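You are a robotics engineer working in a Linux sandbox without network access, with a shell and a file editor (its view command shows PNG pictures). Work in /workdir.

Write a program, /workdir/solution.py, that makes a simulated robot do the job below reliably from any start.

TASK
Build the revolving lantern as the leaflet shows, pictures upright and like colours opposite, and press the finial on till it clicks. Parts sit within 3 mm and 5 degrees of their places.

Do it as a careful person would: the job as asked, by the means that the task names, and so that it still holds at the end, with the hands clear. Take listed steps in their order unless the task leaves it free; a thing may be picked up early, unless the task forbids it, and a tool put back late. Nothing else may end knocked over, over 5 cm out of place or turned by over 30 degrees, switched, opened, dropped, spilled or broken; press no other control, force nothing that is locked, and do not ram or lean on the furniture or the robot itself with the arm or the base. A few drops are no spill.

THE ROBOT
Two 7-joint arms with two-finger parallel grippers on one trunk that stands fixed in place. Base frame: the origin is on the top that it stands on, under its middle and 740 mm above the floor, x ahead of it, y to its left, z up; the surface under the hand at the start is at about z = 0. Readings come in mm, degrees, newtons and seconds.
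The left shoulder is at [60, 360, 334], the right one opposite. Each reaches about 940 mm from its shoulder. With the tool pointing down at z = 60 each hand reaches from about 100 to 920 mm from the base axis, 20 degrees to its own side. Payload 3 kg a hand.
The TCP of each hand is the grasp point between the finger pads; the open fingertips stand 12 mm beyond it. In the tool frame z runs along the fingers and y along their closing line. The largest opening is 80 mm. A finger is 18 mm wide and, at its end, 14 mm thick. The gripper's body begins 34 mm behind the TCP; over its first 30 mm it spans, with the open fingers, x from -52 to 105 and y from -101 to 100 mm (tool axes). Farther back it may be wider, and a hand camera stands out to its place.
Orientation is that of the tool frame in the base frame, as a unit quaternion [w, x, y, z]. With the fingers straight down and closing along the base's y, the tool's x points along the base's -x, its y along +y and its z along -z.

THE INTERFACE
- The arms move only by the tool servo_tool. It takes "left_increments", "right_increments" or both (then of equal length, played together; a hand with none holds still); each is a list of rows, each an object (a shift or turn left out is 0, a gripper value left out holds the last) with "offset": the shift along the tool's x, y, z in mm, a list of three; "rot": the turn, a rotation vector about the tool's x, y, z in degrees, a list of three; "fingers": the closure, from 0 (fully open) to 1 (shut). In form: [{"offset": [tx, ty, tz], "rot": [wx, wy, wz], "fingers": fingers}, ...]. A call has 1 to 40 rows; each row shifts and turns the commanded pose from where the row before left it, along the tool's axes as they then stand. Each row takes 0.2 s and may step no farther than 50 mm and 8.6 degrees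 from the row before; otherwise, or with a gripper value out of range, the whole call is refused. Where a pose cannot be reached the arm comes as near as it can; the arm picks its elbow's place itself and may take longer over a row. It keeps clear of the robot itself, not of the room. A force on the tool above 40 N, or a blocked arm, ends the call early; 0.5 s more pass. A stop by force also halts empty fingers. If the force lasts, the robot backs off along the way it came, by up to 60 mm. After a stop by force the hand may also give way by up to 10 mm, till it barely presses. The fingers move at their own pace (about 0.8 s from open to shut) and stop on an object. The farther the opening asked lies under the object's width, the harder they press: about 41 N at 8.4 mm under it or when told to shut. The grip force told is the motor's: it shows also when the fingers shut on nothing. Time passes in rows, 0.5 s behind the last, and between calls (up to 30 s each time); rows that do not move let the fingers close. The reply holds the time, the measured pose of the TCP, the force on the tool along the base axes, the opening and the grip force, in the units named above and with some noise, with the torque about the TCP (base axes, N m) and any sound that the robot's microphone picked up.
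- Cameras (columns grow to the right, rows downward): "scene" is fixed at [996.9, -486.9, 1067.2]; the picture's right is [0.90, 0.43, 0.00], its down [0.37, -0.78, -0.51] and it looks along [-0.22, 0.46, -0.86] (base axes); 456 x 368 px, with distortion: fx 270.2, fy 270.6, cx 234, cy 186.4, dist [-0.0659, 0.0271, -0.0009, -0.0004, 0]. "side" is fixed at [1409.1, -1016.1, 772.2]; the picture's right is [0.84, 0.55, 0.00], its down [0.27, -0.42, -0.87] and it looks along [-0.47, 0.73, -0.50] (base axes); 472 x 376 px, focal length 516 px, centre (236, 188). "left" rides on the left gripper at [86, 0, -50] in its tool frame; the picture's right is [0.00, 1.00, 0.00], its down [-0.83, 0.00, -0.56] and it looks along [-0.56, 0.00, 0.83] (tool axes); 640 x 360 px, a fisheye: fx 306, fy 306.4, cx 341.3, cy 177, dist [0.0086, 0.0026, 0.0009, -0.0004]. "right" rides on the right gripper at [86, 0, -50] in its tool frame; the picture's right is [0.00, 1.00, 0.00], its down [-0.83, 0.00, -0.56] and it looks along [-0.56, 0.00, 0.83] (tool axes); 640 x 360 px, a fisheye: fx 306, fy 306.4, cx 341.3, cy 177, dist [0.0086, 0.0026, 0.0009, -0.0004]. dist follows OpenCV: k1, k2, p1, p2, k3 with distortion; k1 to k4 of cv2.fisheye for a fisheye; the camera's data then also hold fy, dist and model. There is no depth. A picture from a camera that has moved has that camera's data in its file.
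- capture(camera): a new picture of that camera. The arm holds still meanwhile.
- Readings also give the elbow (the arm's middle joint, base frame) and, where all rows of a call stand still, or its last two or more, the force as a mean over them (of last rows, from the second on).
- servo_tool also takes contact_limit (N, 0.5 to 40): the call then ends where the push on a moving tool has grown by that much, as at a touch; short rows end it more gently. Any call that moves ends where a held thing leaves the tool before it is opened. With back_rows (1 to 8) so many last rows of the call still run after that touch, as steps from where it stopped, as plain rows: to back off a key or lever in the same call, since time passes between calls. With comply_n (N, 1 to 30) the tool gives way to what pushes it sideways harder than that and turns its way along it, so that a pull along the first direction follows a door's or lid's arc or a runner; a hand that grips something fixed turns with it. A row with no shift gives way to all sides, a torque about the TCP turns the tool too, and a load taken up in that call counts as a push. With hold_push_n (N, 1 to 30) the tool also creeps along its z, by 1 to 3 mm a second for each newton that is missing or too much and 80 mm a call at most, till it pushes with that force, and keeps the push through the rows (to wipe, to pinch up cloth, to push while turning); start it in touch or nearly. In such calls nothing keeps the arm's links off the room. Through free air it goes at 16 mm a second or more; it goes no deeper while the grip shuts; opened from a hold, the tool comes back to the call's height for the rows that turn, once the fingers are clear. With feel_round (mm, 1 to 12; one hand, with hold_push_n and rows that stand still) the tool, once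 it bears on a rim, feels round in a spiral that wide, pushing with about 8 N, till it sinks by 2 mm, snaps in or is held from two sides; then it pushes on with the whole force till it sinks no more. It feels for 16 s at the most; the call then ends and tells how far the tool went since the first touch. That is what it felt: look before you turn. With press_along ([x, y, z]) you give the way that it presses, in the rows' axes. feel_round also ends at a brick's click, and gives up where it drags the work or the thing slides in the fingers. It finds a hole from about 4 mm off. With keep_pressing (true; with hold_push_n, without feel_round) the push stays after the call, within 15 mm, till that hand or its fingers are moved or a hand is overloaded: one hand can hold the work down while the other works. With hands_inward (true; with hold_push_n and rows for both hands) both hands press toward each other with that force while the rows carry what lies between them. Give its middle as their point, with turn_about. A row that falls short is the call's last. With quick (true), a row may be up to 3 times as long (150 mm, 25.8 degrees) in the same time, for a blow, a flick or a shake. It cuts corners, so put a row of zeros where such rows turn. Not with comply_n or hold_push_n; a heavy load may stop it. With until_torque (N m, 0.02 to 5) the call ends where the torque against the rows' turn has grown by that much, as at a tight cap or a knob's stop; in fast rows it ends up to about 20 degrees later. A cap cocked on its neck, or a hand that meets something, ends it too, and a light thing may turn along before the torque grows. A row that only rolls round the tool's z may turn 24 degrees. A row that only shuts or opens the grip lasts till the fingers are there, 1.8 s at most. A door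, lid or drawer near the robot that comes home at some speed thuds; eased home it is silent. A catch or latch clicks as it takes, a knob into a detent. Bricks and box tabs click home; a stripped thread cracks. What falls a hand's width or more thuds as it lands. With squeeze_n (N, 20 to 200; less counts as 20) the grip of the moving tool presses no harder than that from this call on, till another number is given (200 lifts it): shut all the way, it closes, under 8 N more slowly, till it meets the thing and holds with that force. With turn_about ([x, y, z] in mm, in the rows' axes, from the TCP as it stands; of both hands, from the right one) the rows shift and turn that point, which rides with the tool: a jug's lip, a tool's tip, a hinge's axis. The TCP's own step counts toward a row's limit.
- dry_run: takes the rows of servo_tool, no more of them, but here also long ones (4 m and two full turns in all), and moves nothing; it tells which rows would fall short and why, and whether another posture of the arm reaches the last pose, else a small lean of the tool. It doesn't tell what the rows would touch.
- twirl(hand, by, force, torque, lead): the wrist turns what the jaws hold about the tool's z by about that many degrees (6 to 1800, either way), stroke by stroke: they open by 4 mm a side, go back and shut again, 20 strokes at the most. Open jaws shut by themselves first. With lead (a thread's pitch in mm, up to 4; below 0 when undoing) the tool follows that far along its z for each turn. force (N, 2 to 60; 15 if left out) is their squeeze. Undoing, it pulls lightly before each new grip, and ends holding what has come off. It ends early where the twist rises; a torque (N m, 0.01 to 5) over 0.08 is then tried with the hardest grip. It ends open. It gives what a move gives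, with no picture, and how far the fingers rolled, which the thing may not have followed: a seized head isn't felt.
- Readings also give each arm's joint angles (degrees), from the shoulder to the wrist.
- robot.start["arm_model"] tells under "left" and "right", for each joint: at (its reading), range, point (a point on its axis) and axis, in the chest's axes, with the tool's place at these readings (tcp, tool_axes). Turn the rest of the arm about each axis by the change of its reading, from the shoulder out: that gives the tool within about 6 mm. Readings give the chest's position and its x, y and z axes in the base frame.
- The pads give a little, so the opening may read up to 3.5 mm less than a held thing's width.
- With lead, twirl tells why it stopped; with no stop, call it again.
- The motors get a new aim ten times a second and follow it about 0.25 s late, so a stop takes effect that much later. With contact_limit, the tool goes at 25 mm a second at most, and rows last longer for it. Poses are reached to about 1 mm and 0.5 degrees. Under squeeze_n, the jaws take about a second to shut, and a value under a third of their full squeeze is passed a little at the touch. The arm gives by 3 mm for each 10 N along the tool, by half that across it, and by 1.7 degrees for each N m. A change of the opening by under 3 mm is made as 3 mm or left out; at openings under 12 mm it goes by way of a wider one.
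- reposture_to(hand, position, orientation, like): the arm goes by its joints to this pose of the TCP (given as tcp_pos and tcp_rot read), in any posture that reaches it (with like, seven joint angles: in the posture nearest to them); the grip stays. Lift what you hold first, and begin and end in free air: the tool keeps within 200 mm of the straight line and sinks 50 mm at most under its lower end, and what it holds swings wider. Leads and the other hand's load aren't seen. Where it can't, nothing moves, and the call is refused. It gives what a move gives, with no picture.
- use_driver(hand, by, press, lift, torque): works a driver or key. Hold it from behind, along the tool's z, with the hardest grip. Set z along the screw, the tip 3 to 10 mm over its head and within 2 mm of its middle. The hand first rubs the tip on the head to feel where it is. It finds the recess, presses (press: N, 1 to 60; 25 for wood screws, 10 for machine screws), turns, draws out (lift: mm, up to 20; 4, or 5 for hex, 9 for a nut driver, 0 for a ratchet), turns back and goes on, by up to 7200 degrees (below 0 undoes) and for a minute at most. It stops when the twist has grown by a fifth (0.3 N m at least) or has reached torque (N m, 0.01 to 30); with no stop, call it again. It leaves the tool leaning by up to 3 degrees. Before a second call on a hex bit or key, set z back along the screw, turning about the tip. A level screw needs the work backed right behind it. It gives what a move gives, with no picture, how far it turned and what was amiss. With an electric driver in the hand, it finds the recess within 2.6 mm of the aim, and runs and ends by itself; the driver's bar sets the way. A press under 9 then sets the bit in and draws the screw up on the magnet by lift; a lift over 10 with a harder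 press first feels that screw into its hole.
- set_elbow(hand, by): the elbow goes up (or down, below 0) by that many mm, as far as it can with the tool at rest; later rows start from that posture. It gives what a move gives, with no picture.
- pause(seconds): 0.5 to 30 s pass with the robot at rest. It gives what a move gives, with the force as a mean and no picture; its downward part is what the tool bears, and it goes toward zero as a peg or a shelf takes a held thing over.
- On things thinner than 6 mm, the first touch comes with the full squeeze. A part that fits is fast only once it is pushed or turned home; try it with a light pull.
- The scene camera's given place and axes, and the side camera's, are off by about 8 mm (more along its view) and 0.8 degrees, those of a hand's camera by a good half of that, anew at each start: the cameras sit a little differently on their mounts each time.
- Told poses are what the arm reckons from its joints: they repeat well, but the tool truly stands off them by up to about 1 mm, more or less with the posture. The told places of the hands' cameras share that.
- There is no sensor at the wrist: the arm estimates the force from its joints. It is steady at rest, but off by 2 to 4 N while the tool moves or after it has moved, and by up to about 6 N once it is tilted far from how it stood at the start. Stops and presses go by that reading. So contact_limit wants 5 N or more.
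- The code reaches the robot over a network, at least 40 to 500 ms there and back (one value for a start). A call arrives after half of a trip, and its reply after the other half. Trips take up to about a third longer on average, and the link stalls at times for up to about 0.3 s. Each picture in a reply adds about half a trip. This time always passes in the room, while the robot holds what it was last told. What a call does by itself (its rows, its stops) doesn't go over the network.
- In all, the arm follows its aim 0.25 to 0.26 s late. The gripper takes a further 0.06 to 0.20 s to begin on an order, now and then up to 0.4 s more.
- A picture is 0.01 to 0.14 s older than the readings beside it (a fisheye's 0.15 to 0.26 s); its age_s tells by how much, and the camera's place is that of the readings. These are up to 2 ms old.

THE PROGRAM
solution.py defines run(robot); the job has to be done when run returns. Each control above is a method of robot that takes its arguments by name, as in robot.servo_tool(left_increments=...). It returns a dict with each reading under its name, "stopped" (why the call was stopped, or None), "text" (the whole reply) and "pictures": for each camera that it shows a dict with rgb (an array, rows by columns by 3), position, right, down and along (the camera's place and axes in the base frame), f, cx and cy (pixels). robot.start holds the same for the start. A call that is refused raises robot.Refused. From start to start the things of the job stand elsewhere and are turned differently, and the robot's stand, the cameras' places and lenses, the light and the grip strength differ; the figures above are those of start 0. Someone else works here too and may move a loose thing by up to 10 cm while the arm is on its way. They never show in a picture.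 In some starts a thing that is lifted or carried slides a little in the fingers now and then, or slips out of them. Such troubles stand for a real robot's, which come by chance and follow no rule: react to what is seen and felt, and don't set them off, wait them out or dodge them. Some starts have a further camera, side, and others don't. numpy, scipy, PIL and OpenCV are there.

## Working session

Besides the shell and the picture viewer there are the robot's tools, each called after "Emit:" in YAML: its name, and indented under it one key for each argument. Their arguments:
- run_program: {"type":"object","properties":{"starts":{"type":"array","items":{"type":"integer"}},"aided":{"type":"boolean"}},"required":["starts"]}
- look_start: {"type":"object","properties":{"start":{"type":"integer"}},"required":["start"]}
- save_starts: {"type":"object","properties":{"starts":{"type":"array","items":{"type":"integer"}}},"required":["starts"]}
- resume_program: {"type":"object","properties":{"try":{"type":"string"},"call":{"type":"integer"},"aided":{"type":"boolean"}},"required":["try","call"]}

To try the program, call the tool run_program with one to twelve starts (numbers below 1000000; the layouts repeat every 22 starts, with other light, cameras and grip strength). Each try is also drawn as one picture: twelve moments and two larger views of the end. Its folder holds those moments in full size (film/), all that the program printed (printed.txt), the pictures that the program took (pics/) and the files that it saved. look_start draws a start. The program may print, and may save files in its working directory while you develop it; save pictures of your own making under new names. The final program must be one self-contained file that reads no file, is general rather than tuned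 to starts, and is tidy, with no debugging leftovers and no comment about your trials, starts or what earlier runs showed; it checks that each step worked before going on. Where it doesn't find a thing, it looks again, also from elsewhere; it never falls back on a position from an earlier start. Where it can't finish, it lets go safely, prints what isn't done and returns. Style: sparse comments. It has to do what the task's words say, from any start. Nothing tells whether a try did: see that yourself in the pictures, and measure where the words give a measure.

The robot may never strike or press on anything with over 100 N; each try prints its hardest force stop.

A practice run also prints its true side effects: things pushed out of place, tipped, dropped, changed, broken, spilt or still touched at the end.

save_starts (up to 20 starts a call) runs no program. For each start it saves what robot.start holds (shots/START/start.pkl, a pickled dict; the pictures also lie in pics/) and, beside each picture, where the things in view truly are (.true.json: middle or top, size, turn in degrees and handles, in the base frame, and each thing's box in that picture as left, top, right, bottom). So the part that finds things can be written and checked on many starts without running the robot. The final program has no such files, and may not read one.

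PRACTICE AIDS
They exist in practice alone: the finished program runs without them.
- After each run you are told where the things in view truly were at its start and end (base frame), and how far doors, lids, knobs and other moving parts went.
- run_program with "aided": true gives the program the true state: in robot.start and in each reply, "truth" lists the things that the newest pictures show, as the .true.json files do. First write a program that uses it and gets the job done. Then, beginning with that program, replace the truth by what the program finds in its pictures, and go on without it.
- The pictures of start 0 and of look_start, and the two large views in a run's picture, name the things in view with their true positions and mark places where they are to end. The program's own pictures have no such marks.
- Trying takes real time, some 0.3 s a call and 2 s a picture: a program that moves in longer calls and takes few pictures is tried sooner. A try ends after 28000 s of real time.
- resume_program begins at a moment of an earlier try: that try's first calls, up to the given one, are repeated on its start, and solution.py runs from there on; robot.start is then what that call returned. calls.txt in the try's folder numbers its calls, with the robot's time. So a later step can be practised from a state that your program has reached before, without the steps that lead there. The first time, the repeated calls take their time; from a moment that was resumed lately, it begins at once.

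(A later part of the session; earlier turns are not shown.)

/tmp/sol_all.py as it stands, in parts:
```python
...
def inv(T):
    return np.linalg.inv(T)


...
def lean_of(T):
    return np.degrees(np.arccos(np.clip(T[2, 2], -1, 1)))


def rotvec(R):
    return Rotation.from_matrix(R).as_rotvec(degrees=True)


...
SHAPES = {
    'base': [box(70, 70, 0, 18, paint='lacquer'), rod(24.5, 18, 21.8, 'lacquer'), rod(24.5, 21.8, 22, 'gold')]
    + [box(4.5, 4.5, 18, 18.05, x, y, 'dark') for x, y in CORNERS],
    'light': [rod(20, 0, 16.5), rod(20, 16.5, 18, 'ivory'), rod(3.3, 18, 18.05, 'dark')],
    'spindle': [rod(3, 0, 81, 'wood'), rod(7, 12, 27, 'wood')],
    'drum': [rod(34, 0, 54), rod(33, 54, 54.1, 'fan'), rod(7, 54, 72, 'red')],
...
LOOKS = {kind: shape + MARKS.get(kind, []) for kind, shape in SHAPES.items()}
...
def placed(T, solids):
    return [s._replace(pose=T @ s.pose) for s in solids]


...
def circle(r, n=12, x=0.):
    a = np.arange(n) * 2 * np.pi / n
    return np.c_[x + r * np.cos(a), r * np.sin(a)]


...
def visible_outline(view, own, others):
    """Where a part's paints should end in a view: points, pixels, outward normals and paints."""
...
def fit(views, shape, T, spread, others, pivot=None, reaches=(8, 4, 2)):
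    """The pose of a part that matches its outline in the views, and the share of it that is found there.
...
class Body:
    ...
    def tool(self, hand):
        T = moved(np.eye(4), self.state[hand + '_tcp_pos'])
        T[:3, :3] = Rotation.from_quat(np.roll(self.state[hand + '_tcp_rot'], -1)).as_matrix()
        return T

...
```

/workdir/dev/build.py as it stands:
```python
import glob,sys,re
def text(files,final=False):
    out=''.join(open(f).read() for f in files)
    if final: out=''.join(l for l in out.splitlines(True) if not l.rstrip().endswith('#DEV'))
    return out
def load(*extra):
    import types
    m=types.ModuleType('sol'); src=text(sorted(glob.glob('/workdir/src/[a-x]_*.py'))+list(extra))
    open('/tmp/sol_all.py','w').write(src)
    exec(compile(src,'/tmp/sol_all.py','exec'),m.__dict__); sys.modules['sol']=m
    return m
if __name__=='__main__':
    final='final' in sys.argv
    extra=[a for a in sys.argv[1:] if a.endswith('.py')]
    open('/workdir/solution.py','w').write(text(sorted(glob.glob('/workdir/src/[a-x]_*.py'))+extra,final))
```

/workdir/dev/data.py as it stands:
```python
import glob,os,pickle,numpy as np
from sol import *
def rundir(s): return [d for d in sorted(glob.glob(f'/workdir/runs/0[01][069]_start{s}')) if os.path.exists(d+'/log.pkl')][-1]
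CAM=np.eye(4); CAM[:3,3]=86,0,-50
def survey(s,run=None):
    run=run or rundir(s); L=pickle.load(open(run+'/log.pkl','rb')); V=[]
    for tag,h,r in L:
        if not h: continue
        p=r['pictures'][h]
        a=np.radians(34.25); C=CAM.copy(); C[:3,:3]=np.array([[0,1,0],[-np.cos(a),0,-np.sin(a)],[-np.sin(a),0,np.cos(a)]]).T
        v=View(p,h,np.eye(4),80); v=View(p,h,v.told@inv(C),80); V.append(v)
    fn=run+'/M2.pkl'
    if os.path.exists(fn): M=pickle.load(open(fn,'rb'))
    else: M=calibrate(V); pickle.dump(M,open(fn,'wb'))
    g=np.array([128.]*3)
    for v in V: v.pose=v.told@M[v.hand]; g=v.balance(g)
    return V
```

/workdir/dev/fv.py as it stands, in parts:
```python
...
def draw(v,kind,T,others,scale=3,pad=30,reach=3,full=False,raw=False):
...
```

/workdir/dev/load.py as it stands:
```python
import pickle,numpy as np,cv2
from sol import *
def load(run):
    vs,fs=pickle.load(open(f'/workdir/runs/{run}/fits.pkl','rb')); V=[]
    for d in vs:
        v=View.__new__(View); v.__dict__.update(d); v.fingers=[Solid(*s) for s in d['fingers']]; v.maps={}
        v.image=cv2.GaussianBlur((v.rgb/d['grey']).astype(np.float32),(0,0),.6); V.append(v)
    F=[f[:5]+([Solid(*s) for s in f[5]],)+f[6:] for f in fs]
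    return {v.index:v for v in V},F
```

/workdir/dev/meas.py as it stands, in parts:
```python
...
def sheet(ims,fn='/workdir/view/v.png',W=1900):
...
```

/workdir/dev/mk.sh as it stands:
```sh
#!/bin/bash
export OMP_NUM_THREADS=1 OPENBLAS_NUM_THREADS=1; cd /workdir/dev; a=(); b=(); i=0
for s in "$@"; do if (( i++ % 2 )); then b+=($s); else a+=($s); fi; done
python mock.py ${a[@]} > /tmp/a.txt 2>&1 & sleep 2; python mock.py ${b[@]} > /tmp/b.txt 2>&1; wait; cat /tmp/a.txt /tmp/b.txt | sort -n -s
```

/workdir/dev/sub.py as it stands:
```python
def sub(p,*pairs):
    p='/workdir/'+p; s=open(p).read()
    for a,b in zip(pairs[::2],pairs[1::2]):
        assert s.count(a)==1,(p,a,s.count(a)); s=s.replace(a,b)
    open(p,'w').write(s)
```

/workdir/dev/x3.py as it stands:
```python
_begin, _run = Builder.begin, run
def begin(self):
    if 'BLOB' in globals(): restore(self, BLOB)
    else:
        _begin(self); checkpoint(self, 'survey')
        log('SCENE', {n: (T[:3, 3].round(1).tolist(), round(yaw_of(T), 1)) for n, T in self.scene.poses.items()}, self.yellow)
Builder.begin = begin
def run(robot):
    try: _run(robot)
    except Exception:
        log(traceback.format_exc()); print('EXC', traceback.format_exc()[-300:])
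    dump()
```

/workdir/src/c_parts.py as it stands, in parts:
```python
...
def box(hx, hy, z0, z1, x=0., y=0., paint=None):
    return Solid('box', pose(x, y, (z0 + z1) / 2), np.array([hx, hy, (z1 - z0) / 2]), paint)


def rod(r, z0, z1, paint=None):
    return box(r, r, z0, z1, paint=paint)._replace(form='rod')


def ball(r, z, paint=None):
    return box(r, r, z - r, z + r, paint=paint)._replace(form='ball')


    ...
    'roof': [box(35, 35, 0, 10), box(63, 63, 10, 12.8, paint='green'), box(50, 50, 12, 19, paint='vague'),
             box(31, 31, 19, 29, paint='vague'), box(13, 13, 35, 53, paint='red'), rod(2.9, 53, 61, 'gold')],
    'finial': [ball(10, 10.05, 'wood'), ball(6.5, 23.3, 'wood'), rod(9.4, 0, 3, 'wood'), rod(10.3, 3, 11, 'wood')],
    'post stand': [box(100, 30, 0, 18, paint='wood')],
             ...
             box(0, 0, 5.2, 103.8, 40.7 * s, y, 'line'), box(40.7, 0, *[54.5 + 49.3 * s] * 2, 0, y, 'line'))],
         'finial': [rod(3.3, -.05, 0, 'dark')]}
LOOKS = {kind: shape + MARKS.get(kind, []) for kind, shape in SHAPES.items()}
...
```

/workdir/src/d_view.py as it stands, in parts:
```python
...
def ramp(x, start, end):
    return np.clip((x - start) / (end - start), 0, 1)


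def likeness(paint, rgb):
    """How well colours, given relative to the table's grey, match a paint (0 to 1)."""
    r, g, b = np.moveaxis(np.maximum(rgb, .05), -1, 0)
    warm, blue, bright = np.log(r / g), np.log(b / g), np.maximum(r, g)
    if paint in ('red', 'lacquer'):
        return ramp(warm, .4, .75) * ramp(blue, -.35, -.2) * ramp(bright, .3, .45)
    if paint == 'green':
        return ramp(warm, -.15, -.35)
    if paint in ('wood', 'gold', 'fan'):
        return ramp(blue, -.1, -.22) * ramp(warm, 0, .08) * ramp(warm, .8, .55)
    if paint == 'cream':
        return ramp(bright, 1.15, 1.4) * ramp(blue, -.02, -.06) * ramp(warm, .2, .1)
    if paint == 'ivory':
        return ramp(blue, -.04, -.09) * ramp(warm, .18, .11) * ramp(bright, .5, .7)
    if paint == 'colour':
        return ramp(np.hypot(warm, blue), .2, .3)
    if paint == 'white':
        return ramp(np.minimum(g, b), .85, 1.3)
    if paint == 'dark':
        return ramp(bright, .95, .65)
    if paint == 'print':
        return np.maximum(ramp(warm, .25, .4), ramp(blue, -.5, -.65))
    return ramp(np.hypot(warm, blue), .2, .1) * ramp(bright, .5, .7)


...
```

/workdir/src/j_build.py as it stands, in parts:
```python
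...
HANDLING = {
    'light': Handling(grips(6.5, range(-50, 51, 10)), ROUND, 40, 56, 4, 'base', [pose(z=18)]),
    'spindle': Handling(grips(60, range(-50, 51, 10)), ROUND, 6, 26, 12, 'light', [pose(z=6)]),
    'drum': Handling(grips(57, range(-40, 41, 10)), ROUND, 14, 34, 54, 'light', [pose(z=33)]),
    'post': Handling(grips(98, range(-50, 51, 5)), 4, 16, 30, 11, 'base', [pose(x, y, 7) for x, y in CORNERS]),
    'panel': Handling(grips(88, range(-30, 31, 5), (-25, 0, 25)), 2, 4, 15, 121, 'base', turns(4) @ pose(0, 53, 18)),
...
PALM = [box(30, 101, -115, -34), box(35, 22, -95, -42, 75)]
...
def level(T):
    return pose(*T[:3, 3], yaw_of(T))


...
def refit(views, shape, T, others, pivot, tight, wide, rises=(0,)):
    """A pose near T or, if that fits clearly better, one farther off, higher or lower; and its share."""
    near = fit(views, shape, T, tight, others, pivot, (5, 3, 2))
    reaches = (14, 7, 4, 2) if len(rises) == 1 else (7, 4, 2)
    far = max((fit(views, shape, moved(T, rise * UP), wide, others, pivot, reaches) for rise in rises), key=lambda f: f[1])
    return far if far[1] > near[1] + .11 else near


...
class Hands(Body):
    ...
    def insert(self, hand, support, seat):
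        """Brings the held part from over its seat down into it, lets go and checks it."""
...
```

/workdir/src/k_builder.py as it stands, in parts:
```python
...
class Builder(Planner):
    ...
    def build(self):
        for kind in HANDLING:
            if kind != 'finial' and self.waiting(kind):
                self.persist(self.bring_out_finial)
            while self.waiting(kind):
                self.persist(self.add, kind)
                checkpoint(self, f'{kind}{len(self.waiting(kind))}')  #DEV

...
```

```bash
cd /workdir/dev && cat det4.py; cat > t12.py <<'E'
import build,sys,time,collections
build.load()
from load import *
from fv import draw
from meas import sheet
st=collections.defaultdict(list)
for run in ('018_start1','018_start5','018_start13'):
    V,F=load(run)
    for i,f in enumerate(F):
        if len(f[0])==1 and f[4]>.5 and f[1]!='lantern':
            X,s=fit([V[f[0][0]]],LOOKS[f[1]],f[2],f[6],f[5],f[7]); d=inv(f[3])@X
            st[f[1]].append([f[4],s,np.linalg.norm(d[:3,3]),np.linalg.norm(rotvec(d[:3,:3]))])
for k,a in st.items(): a=np.array(a); print(k,len(a),a.mean(0).round(2),a[:,1].min().round(2),a[:,2:].max(0).round(2))
V,F=load('018_start5'); T=F[321][3]; T=level(T); ims=[]
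others=[s for s in F[321][5]]
X,s=refit([V[143]],SHAPES['roof'],T,others,T,[6,6,1,.2,.2,6],[6,6,1,.2,.2,6]); print(s,(inv(T)@X)[:3,3],rotvec((inv(T)@X)[:3,:3]))
ims.append(draw(V[143],'roof',X,others,2))
Y,s=fit([V[144]],SHAPES['roof'],X,[1.5,1.5,1.5,.15,.15,.15],others,reaches=(5,3,2)); print(s,(inv(X)@Y)[:3,3]); ims.append(draw(V[144],'roof',Y,others,3))
V[144].pose=X@inv(Y)@V[144].pose; tool=V[143].tool; V[144].fingers+=V[143].fingers+placed(tool,PALM)
g=[g for g in HANDLING['finial'].grips]; H=max((tool@inv(x) for x in g),key=lambda H:H[2,2]); print(lean_of(H))
Z,s=refit([V[143],V[144]],LOOKS['finial'],H,others,tool,[.7,.4,.7,.15,.7,.15],[2.5,.4,2.5,.15,4,.15],range(-16,13,4)); print(s,(Z-H)[:3,3],lean_of(Z))
ims+=[draw(V[143],'finial',Z,others,4,10),draw(V[144],'finial',Z,others,8,10),draw(V[142],'finial',fit([V[142]],LOOKS['finial'],F[322][2],F[322][6],F[322][5],F[322][7])[0],[],5,10)]
sheet(ims,W=1600)
E
python t12.py
```

```text
import build,sys; sol=build.load()
from data import *
from world0 import world
import time
E={}
for s in map(int,sys.argv[1:]):
    V=survey(s); W=world(s); S=Scene(); S.poses,S.carriers=pickle.load(open(rundir(s)+'/scene.pkl','rb')); R={}
    def ev(tag):
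        for k in LOOSE[:-1]:
            T,sh=S.measure(k,V,reaches=(4,2)); S.move(k,T); X=W[k][1]
            if k=='frame': T=T@pose(z=6); X=X@pose(z=6)
            E.setdefault(tag,[]).append(np.r_[(T-X)[:2,3],sh])
        return np.mean(E[tag][-7:],0)[2].round(2)
    o=[ev('old')]; [setattr(v,'pose',v.told) for v in V]; t=time.time(); M=calibrate(V); o.append(round(time.time()-t,1)); pickle.dump(M,open(rundir(s)+'/M3.pkl','wb')); M2=pickle.load(open(rundir(s)+'/M2.pkl','rb'))
    for v in V: v.pose=v.told@M[v.hand]
    o.append(ev('new')); sol.MS=[.1,.1,.1,.3,.3,.3]; ch=S.refine(V); o.append(ev('new+rot')); 
    v6=lambda c:np.r_[c[:3,3],rotvec(c[:3,:3])].round(2)
    print(s,*o,*[v6(inv(M2[h])@M[h]) for h in HANDS],*[v6(c)[3:] for c in ch.values()])
pickle.dump(E,open(f'/tmp/E{sys.argv[1]}.pkl','wb'))
light 3 [0.77 0.82 0.46 0.  ] 0.72 [0.79 0.  ]
post stand 20 [0.95 0.95 0.07 0.03] 0.71 [0.33 0.17]
spindle 1 [0.7  0.52 0.02 0.06] 0.52 [0.02 0.06]
drum 3 [0.71 0.66 0.02 0.  ] 0.56 [0.03 0.  ]
post 13 [0.85 0.75 0.02 0.23] 0.0 [0.07 1.15]
base 2 [0.96 0.98 0.04 0.01] 0.96 [0.05 0.01]
panel stand 13 [0.85 0.85 0.07 0.05] 0.75 [0.17 0.14]
panel 29 [0.85 0.8  0.33 0.13] 0.44 [1.51 0.7 ]
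finial 5 [0.68 0.62 1.91 1.1 ] 0.57 [2.13 2.89]
frame 1 [0.94 0.93 0.06 0.07] 0.93 [0.06 0.07]
roof 1 [0.83 0.77 0.07 0.01] 0.77 [0.07 0.01]
0.6516960349886916 [-0.04040019  0.61909425  1.13007109] [-0.00565576  0.00390204 -0.43588077]
0.6097996730993431 [-1.19810814 -1.80110139 -0.94845449]
0.08919883949194657
0.3949693622886988 [1.25430903 0.24106505 1.44821396] 0.10193128793447015
```

View /workdir/view/v.png

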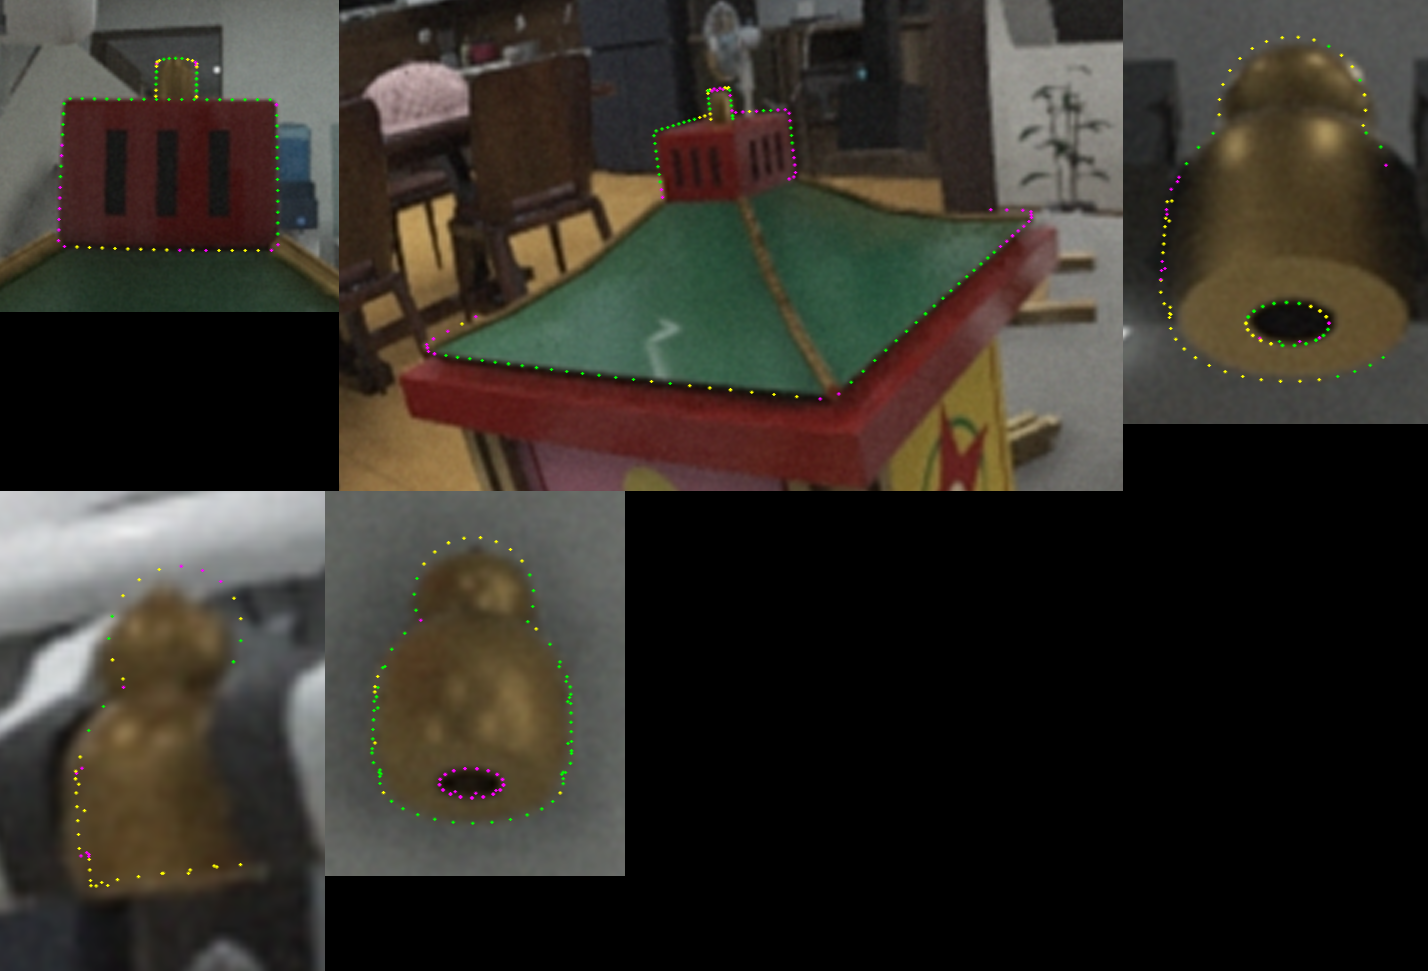

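```bash
cd /workdir && python - <<'E'
import sys; sys.path.insert(0,'dev')
from sub import sub
sub('src/c_parts.py',"[ball(10, 10.05, 'wood'), ball(6.5, 23.3, 'wood'), rod(9.4, 0, 3, 'wood'), rod(10.3, 3, 11, 'wood')]","[ball(9.6, 9.65, 'wood'), ball(6.1, 22.7, 'wood'), rod(9.1, 0, 2.5, 'wood'), rod(10.2, 3, 10, 'wood')]",
"rod(3.3, -.05, 0, 'dark')]}","rod(3.2, -.05, 0, 'black')]}","box(13, 13, 35, 53","box(13, 13, 35.5, 53")
sub('src/d_view.py',"""    if paint == 'print':""","""    if paint == 'black':
        return ramp(bright, .6, .35)
    if paint == 'print':""")
E
cd dev; cat > t12.py <<'E'
import build,sys,time,collections
build.load()
from load import *
from fv import draw
from meas import sheet
V,F=load('018_start5'); T=F[321][3]; T=level(T); ims=[]
others=[s for s in F[321][5]]
X,s=refit([V[143]],SHAPES['roof'],T,others,T,[6,6,1,.2,.2,6],[6,6,1,.2,.2,6]); print(s,(inv(T)@X)[:3,3],rotvec((inv(T)@X)[:3,:3]))
Y,s=fit([V[144]],SHAPES['roof'],X,[1.5,1.5,1.5,.15,.15,.15],others,reaches=(5,3,2)); print(s,(inv(X)@Y)[:3,3])
V[144].pose=X@inv(Y)@V[144].pose; tool=V[143].tool; V[144].fingers+=V[143].fingers+placed(tool,PALM)
g=[g for g in HANDLING['finial'].grips]; H=max((tool@inv(x) for x in g),key=lambda H:H[2,2]); print(lean_of(H),inv(tool)@H)
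L=fit([V[142]],LOOKS['finial'],F[322][2],F[322][6],F[322][5],F[322][7]); print(L[1],(inv(F[322][3])@L[0])[:3,3])
for vs in ([V[143]],[V[143],V[144]]):
    Z,s=fit(vs,LOOKS['finial'],H,[3,1,3,.5,5,.5],others,tool,(8,4,3,2)); print(s,(Z-H)[:3,3],(inv(tool)@Z)[:3,3],lean_of(Z))
    ims+=[draw(V[143],'finial',Z,others,4,10),draw(V[144],'finial',Z,others,8,10)]
ims+=[draw(V[142],'finial',L[0],[],5,10)]
sheet(ims,W=1600)
E
python t12.py
```

```text
0.7719377182250797 [0.05481433 0.53794601 1.0881195 ] [-0.00579664  0.01342042 -1.00042668]
0.5559877440482378 [-1.34704261 -1.6511246  -1.03948492]
0.08919883949194657 [[ 3.42020143e-01  1.06770271e-16 -9.39692621e-01  8.92707990e+00]
 [ 2.64780097e-17 -1.00000000e+00 -1.08200243e-16  0.00000000e+00]
 [-9.39692621e-01  2.93163443e-17 -3.42020143e-01  1.07491914e+01]
 [ 0.00000000e+00  0.00000000e+00  0.00000000e+00  1.00000000e+00]]
0.8659280443245226 [-0.6670033  -0.11020767  1.93711918]
0.8019126370115184 [1.6158841  0.46413105 1.83542028] [ 7.13187919 -1.67052025 10.3227137 ] 0.3965322253099998
0.612528746324011 [ 2.0105283  -1.55719256  0.54936834] [ 9.04403671 -1.75107275  8.82852908] 1.2996713451523683
```

View /workdir/view/v.png

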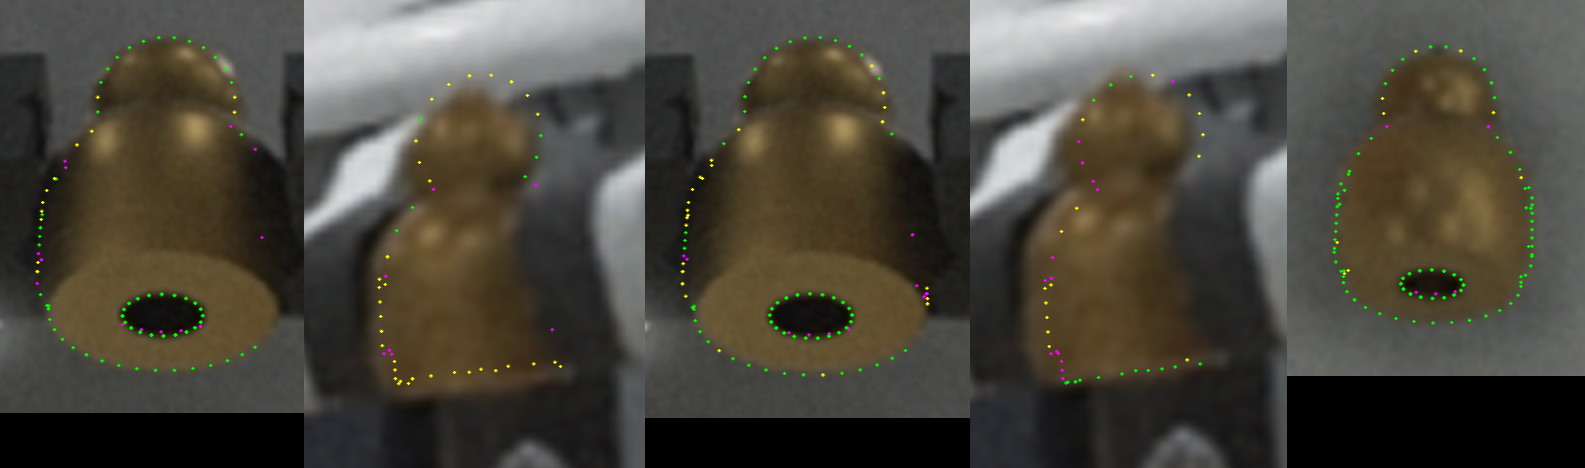

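```bash
cd /workdir/dev; cat >> t12.py <<'E'
v=V[144]; sc=8
im=cv2.resize(v.rgb[:,:,::-1],None,fx=sc,fy=sc,interpolation=cv2.INTER_CUBIC)
for kind,T_ in (('roof',X),('finial',Z)):
    for p in visible_outline(v,placed(T_,LOOKS[kind]),others)[1]: cv2.circle(im,tuple(np.rint((p+.5)*sc-.5).astype(int)),1,(0,255,0),-1)
im=np.clip(im[::-1,::-1]*1.4,0,255).astype(np.uint8)[30*sc:175*sc,90*sc:190*sc]
cv2.imwrite('/workdir/view/v.png',im)
for v in (V[143],V[144]): print(v.eye-X[:3,3], v.focal, v.centre, v.lens, rotvec((inv(v.told)@v.pose)[:3,:3]),(inv(v.told)@v.pose)[:3,3])
print(Z[:3,3]-X[:3,3])
E
python t12.py | tail -3; grep -n -A8 "NOTE witness 0.27" ../runs/018_start5/log.txt | cut -c1-140; grep -n "view 143" -B8 ../runs/018_start5/log.txt | head -3 | cut -c1-140
```

```text
[ 17.49313086 -83.62330092  37.92965113] [306.  306.4] [341.3 177. ] [-4.0e-04  9.0e-04  2.6e-03  8.6e-03  1.0e+00] [ 0.00108811  0.03682752 -0.34308221] [-3.26126919  0.86350674 -0.1965042 ]
[-174.95006514  173.06469933   81.6288817 ] [306.  306.4] [341.3 177. ] [-4.0e-04  9.0e-04  2.6e-03  8.6e-03  1.0e+00] [-0.46606126  0.56640666  0.2081332 ] [ 2.83694577  4.3270443  -1.51141216]
[ 2.46559076 -2.9137528  89.42472002]
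948:NOTE witness 0.27 [-179.41  179.41   92.35]
949-  [541 891.7] repos l  p[499.5 464.3 460.8] F[ 0.2  0.2 -0.7] M[-0.01  0.09 -0.17] g15.0  
950-  [542 894.9] repos l  p[556.8  20.2 245.9] F[-3.9  2.  -0.9] M[-0.19 -0.24  0.18] g15.0  
951-  [543 896.1] repos l  p[562.5  20.2 220.2] F[-3.2  1.3 -0.2] M[-0.03 -0.2   0.09] g15.0  
952-  [544 897.4] pause l  p[562.4  20.9 219.6] F[-3.6  1.9 -0.9] M[-0.12 -0.22  0.05] g15.0  
953-  view 143 right
954-  view 144 left
955-  fit 323 lantern v[143] share 0.24 d[-1.02 -5.42 -0.44  0.02  0.1  -1.51] at [714.56 -61.61  -0.44] yaw 7.4 lean 0.1
956-  fit 324 lantern v[143] share 0.24 d[-1.02 -5.46 -0.44  0.02  0.1  -1.48] at [714.57 -61.65  -0.44] yaw 7.5 lean 0.1
945-  [538 884.8] repos r  p[ 681.3 -251.   126.6] F[0.6 0.8 0.2] M[0.01 0.   0.08] g19.6  
946-  [539 887.8] repos r  p[699.9 -92.9 274.2] F[1.3 0.  1.1] M[-0.16 -0.1   0.08] g19.6  
947-  [540 889.8] repos r  p[715.9 -63.8 233.8] F[1.4 0.4 0.1] M[-0.12 -0.1   0.17] g19.6  
```

View /workdir/view/v.png

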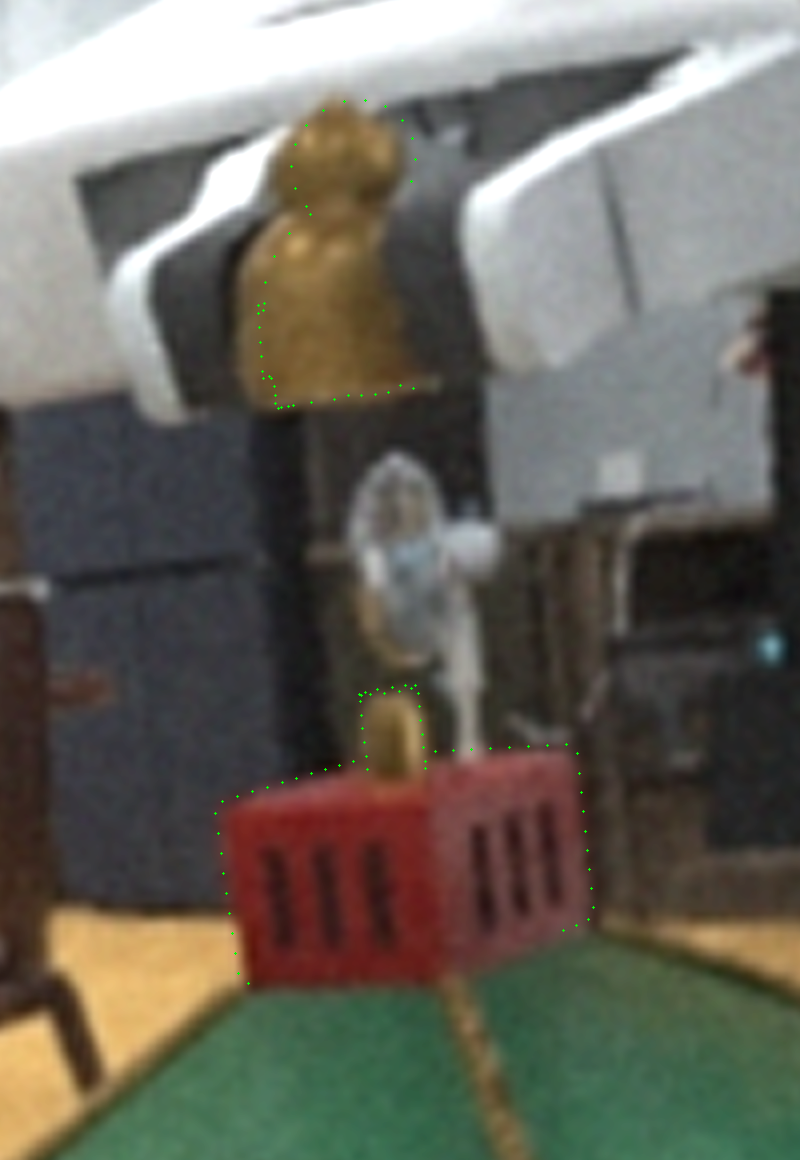

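```bash
cd /workdir && dev/mk.sh 1 13 14 4 | cut -c1-520; python dev/build.py dev/hooks.py dev/x3.py
```

```text
1 ok (12, 'DRAG post stand po') 26s lir10:.89 w.56 spr30:.79 w.75 drl20:.88 w.99 <DRAG post stand post#1 left [18. -0. -0.] 0.376 0.003 0.75> pol20:.82 w.47 pol35:.63 w.66 pol0:.9 w.66 pol-5:.96 w.47 <DRAG base post#1 left [-34. 22. 0.] 0.247 0.007 0.64> pal30:.58 w.41 pal-5:.82 w.44 pal-10:.88 w.73 pal5:.9 w.56 frr20:.81 w.29 ror10:.95 w.38 <carry> <carry> fir65:.8 w.37
4 ok (15, 'JOB panel#3 left 2') 41s lir20:.71 w.46 spr30:.83 w.73 drl40:.74 w.93 pol10:.9 w.53 pol5:.86 w.47 pol5:.76 w.3 pol-5:.88 w.72 <DRAG panel stand panel#1 left [32. 4. 0.] 0.085 0.007 0.95> <DRAG base post#3 right [18. -3. 0.] 0.311 0.116 0.62> <DRAG base post#3 right [18. -1. 0.] 0.327 0.069 0.64> pal10:.75 w.5 <DRAG base post#1 left [-35. -19. -0.] 0.37 0.096 0.63> pal20:.66 w.43 pal0:.88 w.47 pal5:.9 w.29 frr10:.92 w.41 ror0:.97 w.4 <carry> <carry> fir65:.67 w.39
13 ok (4, 'JOB light left 0 0') 37s lil-10:.15 w.65 spr30:.84 w.67 drl30:.77 w.96 <DRAG post stand post#0 right [ 37. -16. -0.] 0.437 0.0 0.23> <DRAG post stand post#1 left [12. 22. -0.] 0.061 0.005 0.84> pol0:.95 w.46 pol5:.82 w.63 pol0:.75 w.38 pol5:.86 w.62 <DRAG panel stand panel#1 left [ 30. -11. 0.] 0.474 0.008 0.9> pal-10:.82 w.75 pal10:.91 w.56 pal0:.91 w.24 pal0:.91 w.28 frr0:.94 w.36 ror10:.9 w.35 fir70:.66 w.38
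14 FAILED the panel is out of reach (12, 'JOB panel#2 left 2') 44s <carry> <RAKE light 0.04> <STROKE 0.08 [-57.5 -99.59 0. ]> w.23 lil-30:.35 w.63 spr30:.83 w.75 drl20:.61 w.75 <DRAG post stand post#1 left [ 20. -35. 0.] 0.289 0.001 0.69> pol5:.86 w.63 pol5:.89 w.5 pol-15:.77 w.42 por25:.79 w.28 pal15:.53 w.69 pal0:.9 w.64 pal5:.91 w.26 <TROUBLE the panel is out of reach> <TROUBLE the panel is out of reach> <TROUBLE the panel is out of reach> <TROUBLE the panel is out of reach> <TROUBLE the panel is out of reach> <
```

Emit:
run_program:
  starts: [0,1,5,13,2,3,4,6]

```text
start 0: the simulator could not run this start; take another

start 1: the program ran to its end; ended at 299 s after 200 calls; force stops 0; side effects: none; picture: runs/019_start1/film.png
truly, at the start (base frame, mm): lantern base middle [765.0, -9.0, 11.0], turned 83.0 degrees; lantern light middle [638.0, 82.0, 9.0], turned 44.0 degrees; spindle middle [732.0, 145.0, 47.0], turned 89.0 degrees; paper drum middle [841.0, 147.0, 36.0], turned -82.0 degrees; grooved post middle [733.0, 185.0, 73.0], turned 89.0 degrees; grooved post middle [734.0, 225.0, 73.0], turned 89.0 degrees; grooved post middle [735.0, 265.0, 73.0], turned 89.0 degrees; grooved post middle [736.0, 305.0, 73.0], turned 89.0 degrees; yellow lantern panel middle [852.0, 419.0, 63.0], turned 105.0 degrees; pink lantern panel middle [820.0, 410.0, 63.0], turned 105.0 degrees; yellow lantern panel middle [783.0, 400.0, 63.0], turned 105.0 degrees; pink lantern panel middle [746.0, 391.0, 63.0], turned 105.0 degrees; top frame middle [812.0, -425.0, 14.0], turned -26.0 degrees; lantern roof middle [737.0, -217.0, 31.0], turned 97.0 degrees; finial middle [629.0, -47.0, 9.0], turned -27.0 degrees; beater middle [405.0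, -194.0, 63.0], turned -90.0 degrees
truly, at the end (base frame, mm): lantern base middle [765.0, -9.0, 11.0], turned 83.0 degrees; lantern light middle [765.0, -9.0, 27.0], turned 22.0 degrees; spindle middle [757.0, 115.0, 6.0], turned -87.0 degrees; paper drum middle [841.0, 147.0, 36.0], turned -82.0 degrees; grooved post middle [733.0, 185.0, 73.0], turned 89.0 degrees; grooved post middle [734.0, 225.0, 73.0], turned 89.0 degrees; grooved post middle [735.0, 265.0, 73.0], turned 89.0 degrees; grooved post middle [736.0, 305.0, 73.0], turned 89.0 degrees; yellow lantern panel middle [852.0, 419.0, 63.0], turned 105.0 degrees; pink lantern panel middle [820.0, 410.0, 63.0], turned 105.0 degrees; yellow lantern panel middle [783.0, 400.0, 63.0], turned 105.0 degrees; pink lantern panel middle [746.0, 391.0, 63.0], turned 105.0 degrees; top frame middle [812.0, -425.0, 14.0], turned -26.0 degrees; lantern roof middle [737.0, -217.0, 31.0], turned 97.0 degrees; finial middle [629.0, -47.0, 9.0], turned -27.0 degrees; lantern leaflet middle [539.0, -380.0, 133.0], turned 89.0 degrees
Not finished, since the spindle was missed. Not built in: spindle, drum, post, panel, frame, roof, finial.

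start 5: the program ran to its end; ended at 931 s after 529 calls; force stops 0; side effects: none; picture: runs/019_start5/film.png
truly, at the start (base frame, mm): lantern base middle [715.0, -62.0, 11.0], turned 99.0 degrees; lantern light middle [836.0, 76.0, 9.0], turned -2.0 degrees; spindle middle [734.0, 82.0, 47.0], turned 84.0 degrees; paper drum middle [853.0, 189.0, 36.0], turned 49.0 degrees; grooved post middle [738.0, 122.0, 73.0], turned 84.0 degrees; grooved post middle [742.0, 162.0, 73.0], turned 84.0 degrees; grooved post middle [746.0, 202.0, 73.0], turned 84.0 degrees; grooved post middle [750.0, 242.0, 73.0], turned 84.0 degrees; yellow lantern panel middle [846.0, 363.0, 63.0], turned 80.0 degrees; pink lantern panel middle [813.0, 369.0, 63.0], turned 80.0 degrees; yellow lantern panel middle [776.0, 376.0, 63.0], turned 80.0 degrees; pink lantern panel middle [738.0, 382.0, 63.0], turned 80.0 degrees; top frame middle [800.0, -457.0, 18.0], turned 33.0 degrees; lantern roof middle [821.0, -245.0, 31.0], turned 123.0 degrees; finial middle [854.0, -28.0, 9.0], turned -72.0 degrees; lantern leaflet middle [545.0, -424.0, 133.0], turned 89.0 degrees
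truly, at the end (base frame, mm): lantern base middle [715.0, -63.0, 11.0], turned 99.0 degrees; lantern light middle [715.0, -63.0, 27.0], turned -39.0 degrees; spindle middle [715.0, -64.0, 65.0], turned 130.0 degrees; paper drum middle [715.0, -64.0, 87.0], turned -46.0 degrees; grooved post middle [776.0, -107.0, 73.0], turned 98.0 degrees; grooved post middle [672.0, -124.0, 73.0], turned -81.0 degrees; grooved post middle [655.0, -19.0, 73.0], turned 9.0 degrees; grooved post middle [759.0, -2.0, 73.0], turned -170.0 degrees; yellow lantern panel middle [768.0, -54.0, 73.0], turned -81.0 degrees; pink lantern panel middle [708.0, -11.0, 73.0], turned 9.0 degrees; yellow lantern panel middle [664.0, -71.0, 73.0], turned 99.0 degrees; pink lantern panel middle [724.0, -115.0, 73.0], turned -171.0 degrees; top frame middle [716.0, -63.0, 134.0], turned 99.0 degrees; lantern roof middle [716.0, -62.0, 163.0], turned 99.0 degrees; finial middle [717.0, -62.0, 202.0], turned -99.0 degrees; lantern leaflet middle [546.0, -427.0, 133.0], turned 89.0 degrees
The lantern is built.

start 13: the program ran to its end; ended at 955 s after 535 calls; force stops 0; side effects: none; picture: runs/019_start13/film.png
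truly, at the start (base frame, mm): lantern base middle [606.0, -115.0, 11.0], turned 62.0 degrees; lantern light middle [845.0, 192.0, 9.0], turned -132.0 degrees; spindle middle [719.0, 45.0, 47.0], turned 94.0 degrees; paper drum middle [863.0, 95.0, 36.0], turned -94.0 degrees; grooved post middle [716.0, 85.0, 73.0], turned 94.0 degrees; grooved post middle [714.0, 125.0, 73.0], turned 94.0 degrees; grooved post middle [711.0, 165.0, 73.0], turned 94.0 degrees; grooved post middle [708.0, 205.0, 73.0], turned 94.0 degrees; yellow lantern panel middle [813.0, 296.0, 63.0], turned 69.0 degrees; pink lantern panel middle [781.0, 308.0, 63.0], turned 69.0 degrees; yellow lantern panel middle [746.0, 322.0, 63.0], turned 69.0 degrees; pink lantern panel middle [710.0, 335.0, 63.0], turned 69.0 degrees; top frame middle [821.0, -358.0, 14.0], turned -20.0 degrees; lantern roof middle [822.0, -137.0, 31.0], turned 159.0 degrees; finial middle [696.0, -416.0, 9.0], turned 19.0 degrees; xylophone leaflet middle [559.0, 280.0, 133.0], turned -90.0 degrees
truly, at the end (base frame, mm): lantern base middle [607.0, -115.0, 11.0], turned 62.0 degrees; lantern light middle [606.0, -116.0, 27.0], turned -101.0 degrees; spindle middle [607.0, -116.0, 65.0], turned 94.0 degrees; paper drum middle [607.0, -116.0, 87.0], turned -177.0 degrees; grooved post middle [585.0, -43.0, 73.0], turned 60.0 degrees; grooved post middle [535.0, -137.0, 73.0], turned 62.0 degrees; grooved post middle [679.0, -93.0, 73.0], turned 62.0 degrees; grooved post middle [629.0, -187.0, 73.0], turned -116.0 degrees; yellow lantern panel middle [582.0, -162.0, 73.0], turned -28.0 degrees; pink lantern panel middle [559.0, -90.0, 73.0], turned 62.0 degrees; yellow lantern panel middle [632.0, -69.0, 73.0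], turned -28.0 degrees; pink lantern panel middle [653.0, -140.0, 73.0], turned 62.0 degrees; top frame middle [607.0, -115.0, 134.0], turned -28.0 degrees; lantern roof middle [608.0, -116.0, 163.0], turned -118.0 degrees; finial middle [608.0, -116.0, 202.0], turned -31.0 degrees; lantern leaflet middle [539.0, -478.0, 133.0], turned 89.0 degrees
The lantern is built.

start 2: the program ran to its end; ended at 918 s after 623 calls; force stops 0; side effects: none; picture: runs/019_start2/film.png
truly, at the start (base frame, mm): lantern base middle [687.0, -79.0, 11.0], turned 96.0 degrees; lantern light middle [847.0, -47.0, 9.0], turned -130.0 degrees; spindle middle [728.0, 48.0, 47.0], turned 98.0 degrees; paper drum middle [868.0, 45.0, 36.0], turned -163.0 degrees; grooved post middle [723.0, 87.0, 73.0], turned 98.0 degrees; grooved post middle [717.0, 127.0, 73.0], turned 98.0 degrees; grooved post middle [712.0, 167.0, 73.0], turned 98.0 degrees; grooved post middle [707.0, 206.0, 73.0], turned 98.0 degrees; yellow lantern panel middle [859.0, 366.0, 63.0], turned 120.0 degrees; pink lantern panel middle [830.0, 349.0, 63.0], turned 120.0 degrees; yellow lantern panel middle [797.0, 330.0, 63.0], turned 120.0 degrees; pink lantern panel middle [765.0, 311.0, 63.0], turned 120.0 degrees; top frame middle [815.0, -462.0, 14.0], turned 92.0 degrees; lantern roof middle [794.0, -278.0, 31.0], turned 14.0 degrees; finial middle [812.0, -167.0, 9.0], turned 159.0 degrees; beater middle [405.0, -294.0, 63.0], turned -90.0 degrees
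truly, at the end (base frame, mm): lantern base middle [688.0, -79.0, 11.0], turned 95.0 degrees; lantern light middle [688.0, -79.0, 27.0], turned -173.0 degrees; spindle middle [683.0, -181.0, 12.0], turned -177.0 degrees; paper drum middle [689.0, -77.0, 54.0], turned 172.0 degrees; grooved post middle [736.0, -21.0, 73.0], turned 95.0 degrees; grooved post middle [631.0, -31.0, 73.0], turned 95.0 degrees; grooved post middle [640.0, -137.0, 73.0], turned 95.0 degrees; grooved post middle [746.0, -127.0, 73.0], turned -174.0 degrees; yellow lantern panel middle [741.0, -74.0, 73.0], turned 95.0 degrees; pink lantern panel middle [693.0, -132.0, 73.0], turned -175.0 degrees; yellow lantern panel middle [636.0, -84.0, 73.0], turned 95.0 degrees; pink lantern panel middle [684.0, -27.0, 73.0], turned -175.0 degrees; top frame middle [688.0, -78.0, 134.0], turned -174.0 degrees; lantern roof middle [689.0, -78.0, 163.0], turned 5.0 degrees; finial middle [689.0, -78.0, 202.0], turned -99.0 degrees; lantern leaflet middle [545.0, -458.0, 133.0], turned 91.0 degrees
The lantern is built.

start 3: the program ran to its end; ended at 796 s after 545 calls; force stops 0; side effects: none; picture: runs/019_start3/film.png
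truly, at the start (base frame, mm): lantern base middle [647.0, -55.0, 11.0], turned -116.0 degrees; lantern light middle [641.0, 100.0, 9.0], turned -115.0 degrees; spindle middle [733.0, 87.0, 47.0], turned 94.0 degrees; paper drum middle [861.0, 329.0, 36.0], turned 173.0 degrees; grooved post middle [730.0, 127.0, 73.0], turned 94.0 degrees; grooved post middle [727.0, 167.0, 73.0], turned 94.0 degrees; grooved post middle [725.0, 207.0, 73.0], turned 94.0 degrees; grooved post middle [722.0, 247.0, 73.0], turned 94.0 degrees; yellow lantern panel middle [886.0, 430.0, 63.0], turned 89.0 degrees; pink lantern panel middle [852.0, 430.0, 63.0], turned 89.0 degrees; yellow lantern panel middle [814.0, 431.0, 63.0], turned 89.0 degrees; pink lantern panel middle [776.0, 431.0, 63.0], turned 89.0 degrees; top frame middle [752.0, -344.0, 18.0], turned -176.0 degrees; lantern roof middle [842.0, -158.0, 31.0], turned -12.0 degrees; finial middle [834.0, 57.0, 9.0], turned -19.0 degrees; lantern leaflet middle [546.0, -381.0, 133.0], turned 87.0 degrees
truly, at the end (base frame, mm): lantern base middle [647.0, -55.0, 11.0], turned -117.0 degrees; lantern light middle [647.0, -55.0, 27.0], turned -36.0 degrees; spindle middle [647.0, -55.0, 65.0], turned 108.0 degrees; paper drum middle [647.0, -55.0, 87.0], turned 175.0 degrees; grooved post middle [624.0, 16.0, 73.0], turned 63.0 degrees; grooved post middle [576.0, -79.0, 73.0], turned 61.0 degrees; grooved post middle [718.0, -31.0, 73.0], turned 63.0 degrees; grooved post middle [671.0, -126.0, 73.0], turned 154.0 degrees; yellow lantern panel middle [624.0, -103.0, 73.0], turned 153.0 degrees; pink lantern panel middle [601.0, -31.0, 73.0], turned 63.0 degrees; yellow lantern panel middle [671.0, -7.0, 73.0],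 turned -27.0 degrees; pink lantern panel middle [695.0, -79.0, 73.0], turned 63.0 degrees; top frame middle [647.0, -55.0, 134.0], turned -117.0 degrees; lantern roof middle [647.0, -55.0, 163.0], turned -27.0 degrees; finial middle [647.0, -55.0, 201.0], turned 48.0 degrees; xylophone leaflet middle [559.0, 380.0, 133.0], turned -90.0 degrees
The lantern is built.

start 4: the program ran to its end; ended at 878 s after 551 calls; force stops 0; side effects: none; picture: runs/019_start4/film.png
truly, at the start (base frame, mm): lantern base middle [573.0, -8.0, 11.0], turned -100.0 degrees; lantern light middle [824.0, -20.0, 9.0], turned -155.0 degrees; spindle middle [731.0, 84.0, 47.0], turned 83.0 degrees; paper drum middle [854.0, 73.0, 36.0], turned 127.0 degrees; grooved post middle [736.0, 124.0, 73.0], turned 83.0 degrees; grooved post middle [741.0, 164.0, 73.0], turned 83.0 degrees; grooved post middle [745.0, 203.0, 73.0], turned 83.0 degrees; grooved post middle [750.0, 243.0, 73.0], turned 83.0 degrees; yellow lantern panel middle [823.0, 345.0, 63.0], turned 97.0 degrees; pink lantern panel middle [790.0, 341.0, 63.0], turned 97.0 degrees; yellow lantern panel middle [752.0, 336.0, 63.0], turned 97.0 degrees; pink lantern panel middle [714.0, 331.0, 63.0], turned 97.0 degrees; top frame middle [828.0, -411.0, 17.0], turned -92.0 degrees; lantern roof middle [788.0, -222.0, 31.0], turned 60.0 degrees; finial middle [716.0, -29.0, 9.0], turned -152.0 degrees; gift box leaflet middle [551.0, 770.0, 133.0], turned 90.0 degrees
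truly, at the end (base frame, mm): lantern base middle [572.0, -8.0, 11.0], turned -99.0 degrees; lantern light middle [572.0, -8.0, 27.0], turned -90.0 degrees; spindle middle [572.0, -8.0, 65.0], turned 81.0 degrees; paper drum middle [572.0, -8.0, 87.0], turned 12.0 degrees; grooved post middle [528.0, 53.0, 73.0], turned -6.0 degrees; grooved post middle [511.0, -52.0, 73.0], turned -10.0 degrees; grooved post middle [633.0, 36.0, 73.0], turned 81.0 degrees; grooved post middle [616.0, -68.0, 73.0], turned -9.0 degrees; yellow lantern panel middle [581.0, 44.0, 73.0], turned -10.0 degrees; pink lantern panel middle [624.0, -16.0, 73.0], turned -99.0 degrees; yellow lantern panel middle [564.0, -61.0, 73.0], turned 171.0 degrees; pink lantern panel middle [520.0, 0.0, 73.0], turned -99.0 degrees; top frame middle [572.0, -7.0, 134.0], turned 81.0 degrees; lantern roof middle [572.0, -7.0, 163.0], turned 81.0 degrees; finial middle [572.0, -6.0, 202.0], turned -39.0 degrees; lantern leaflet middle [549.0, -423.0, 133.0], turned 90.0 degrees
The lantern is built.

start 6: the simulator could not run this start; take another
```

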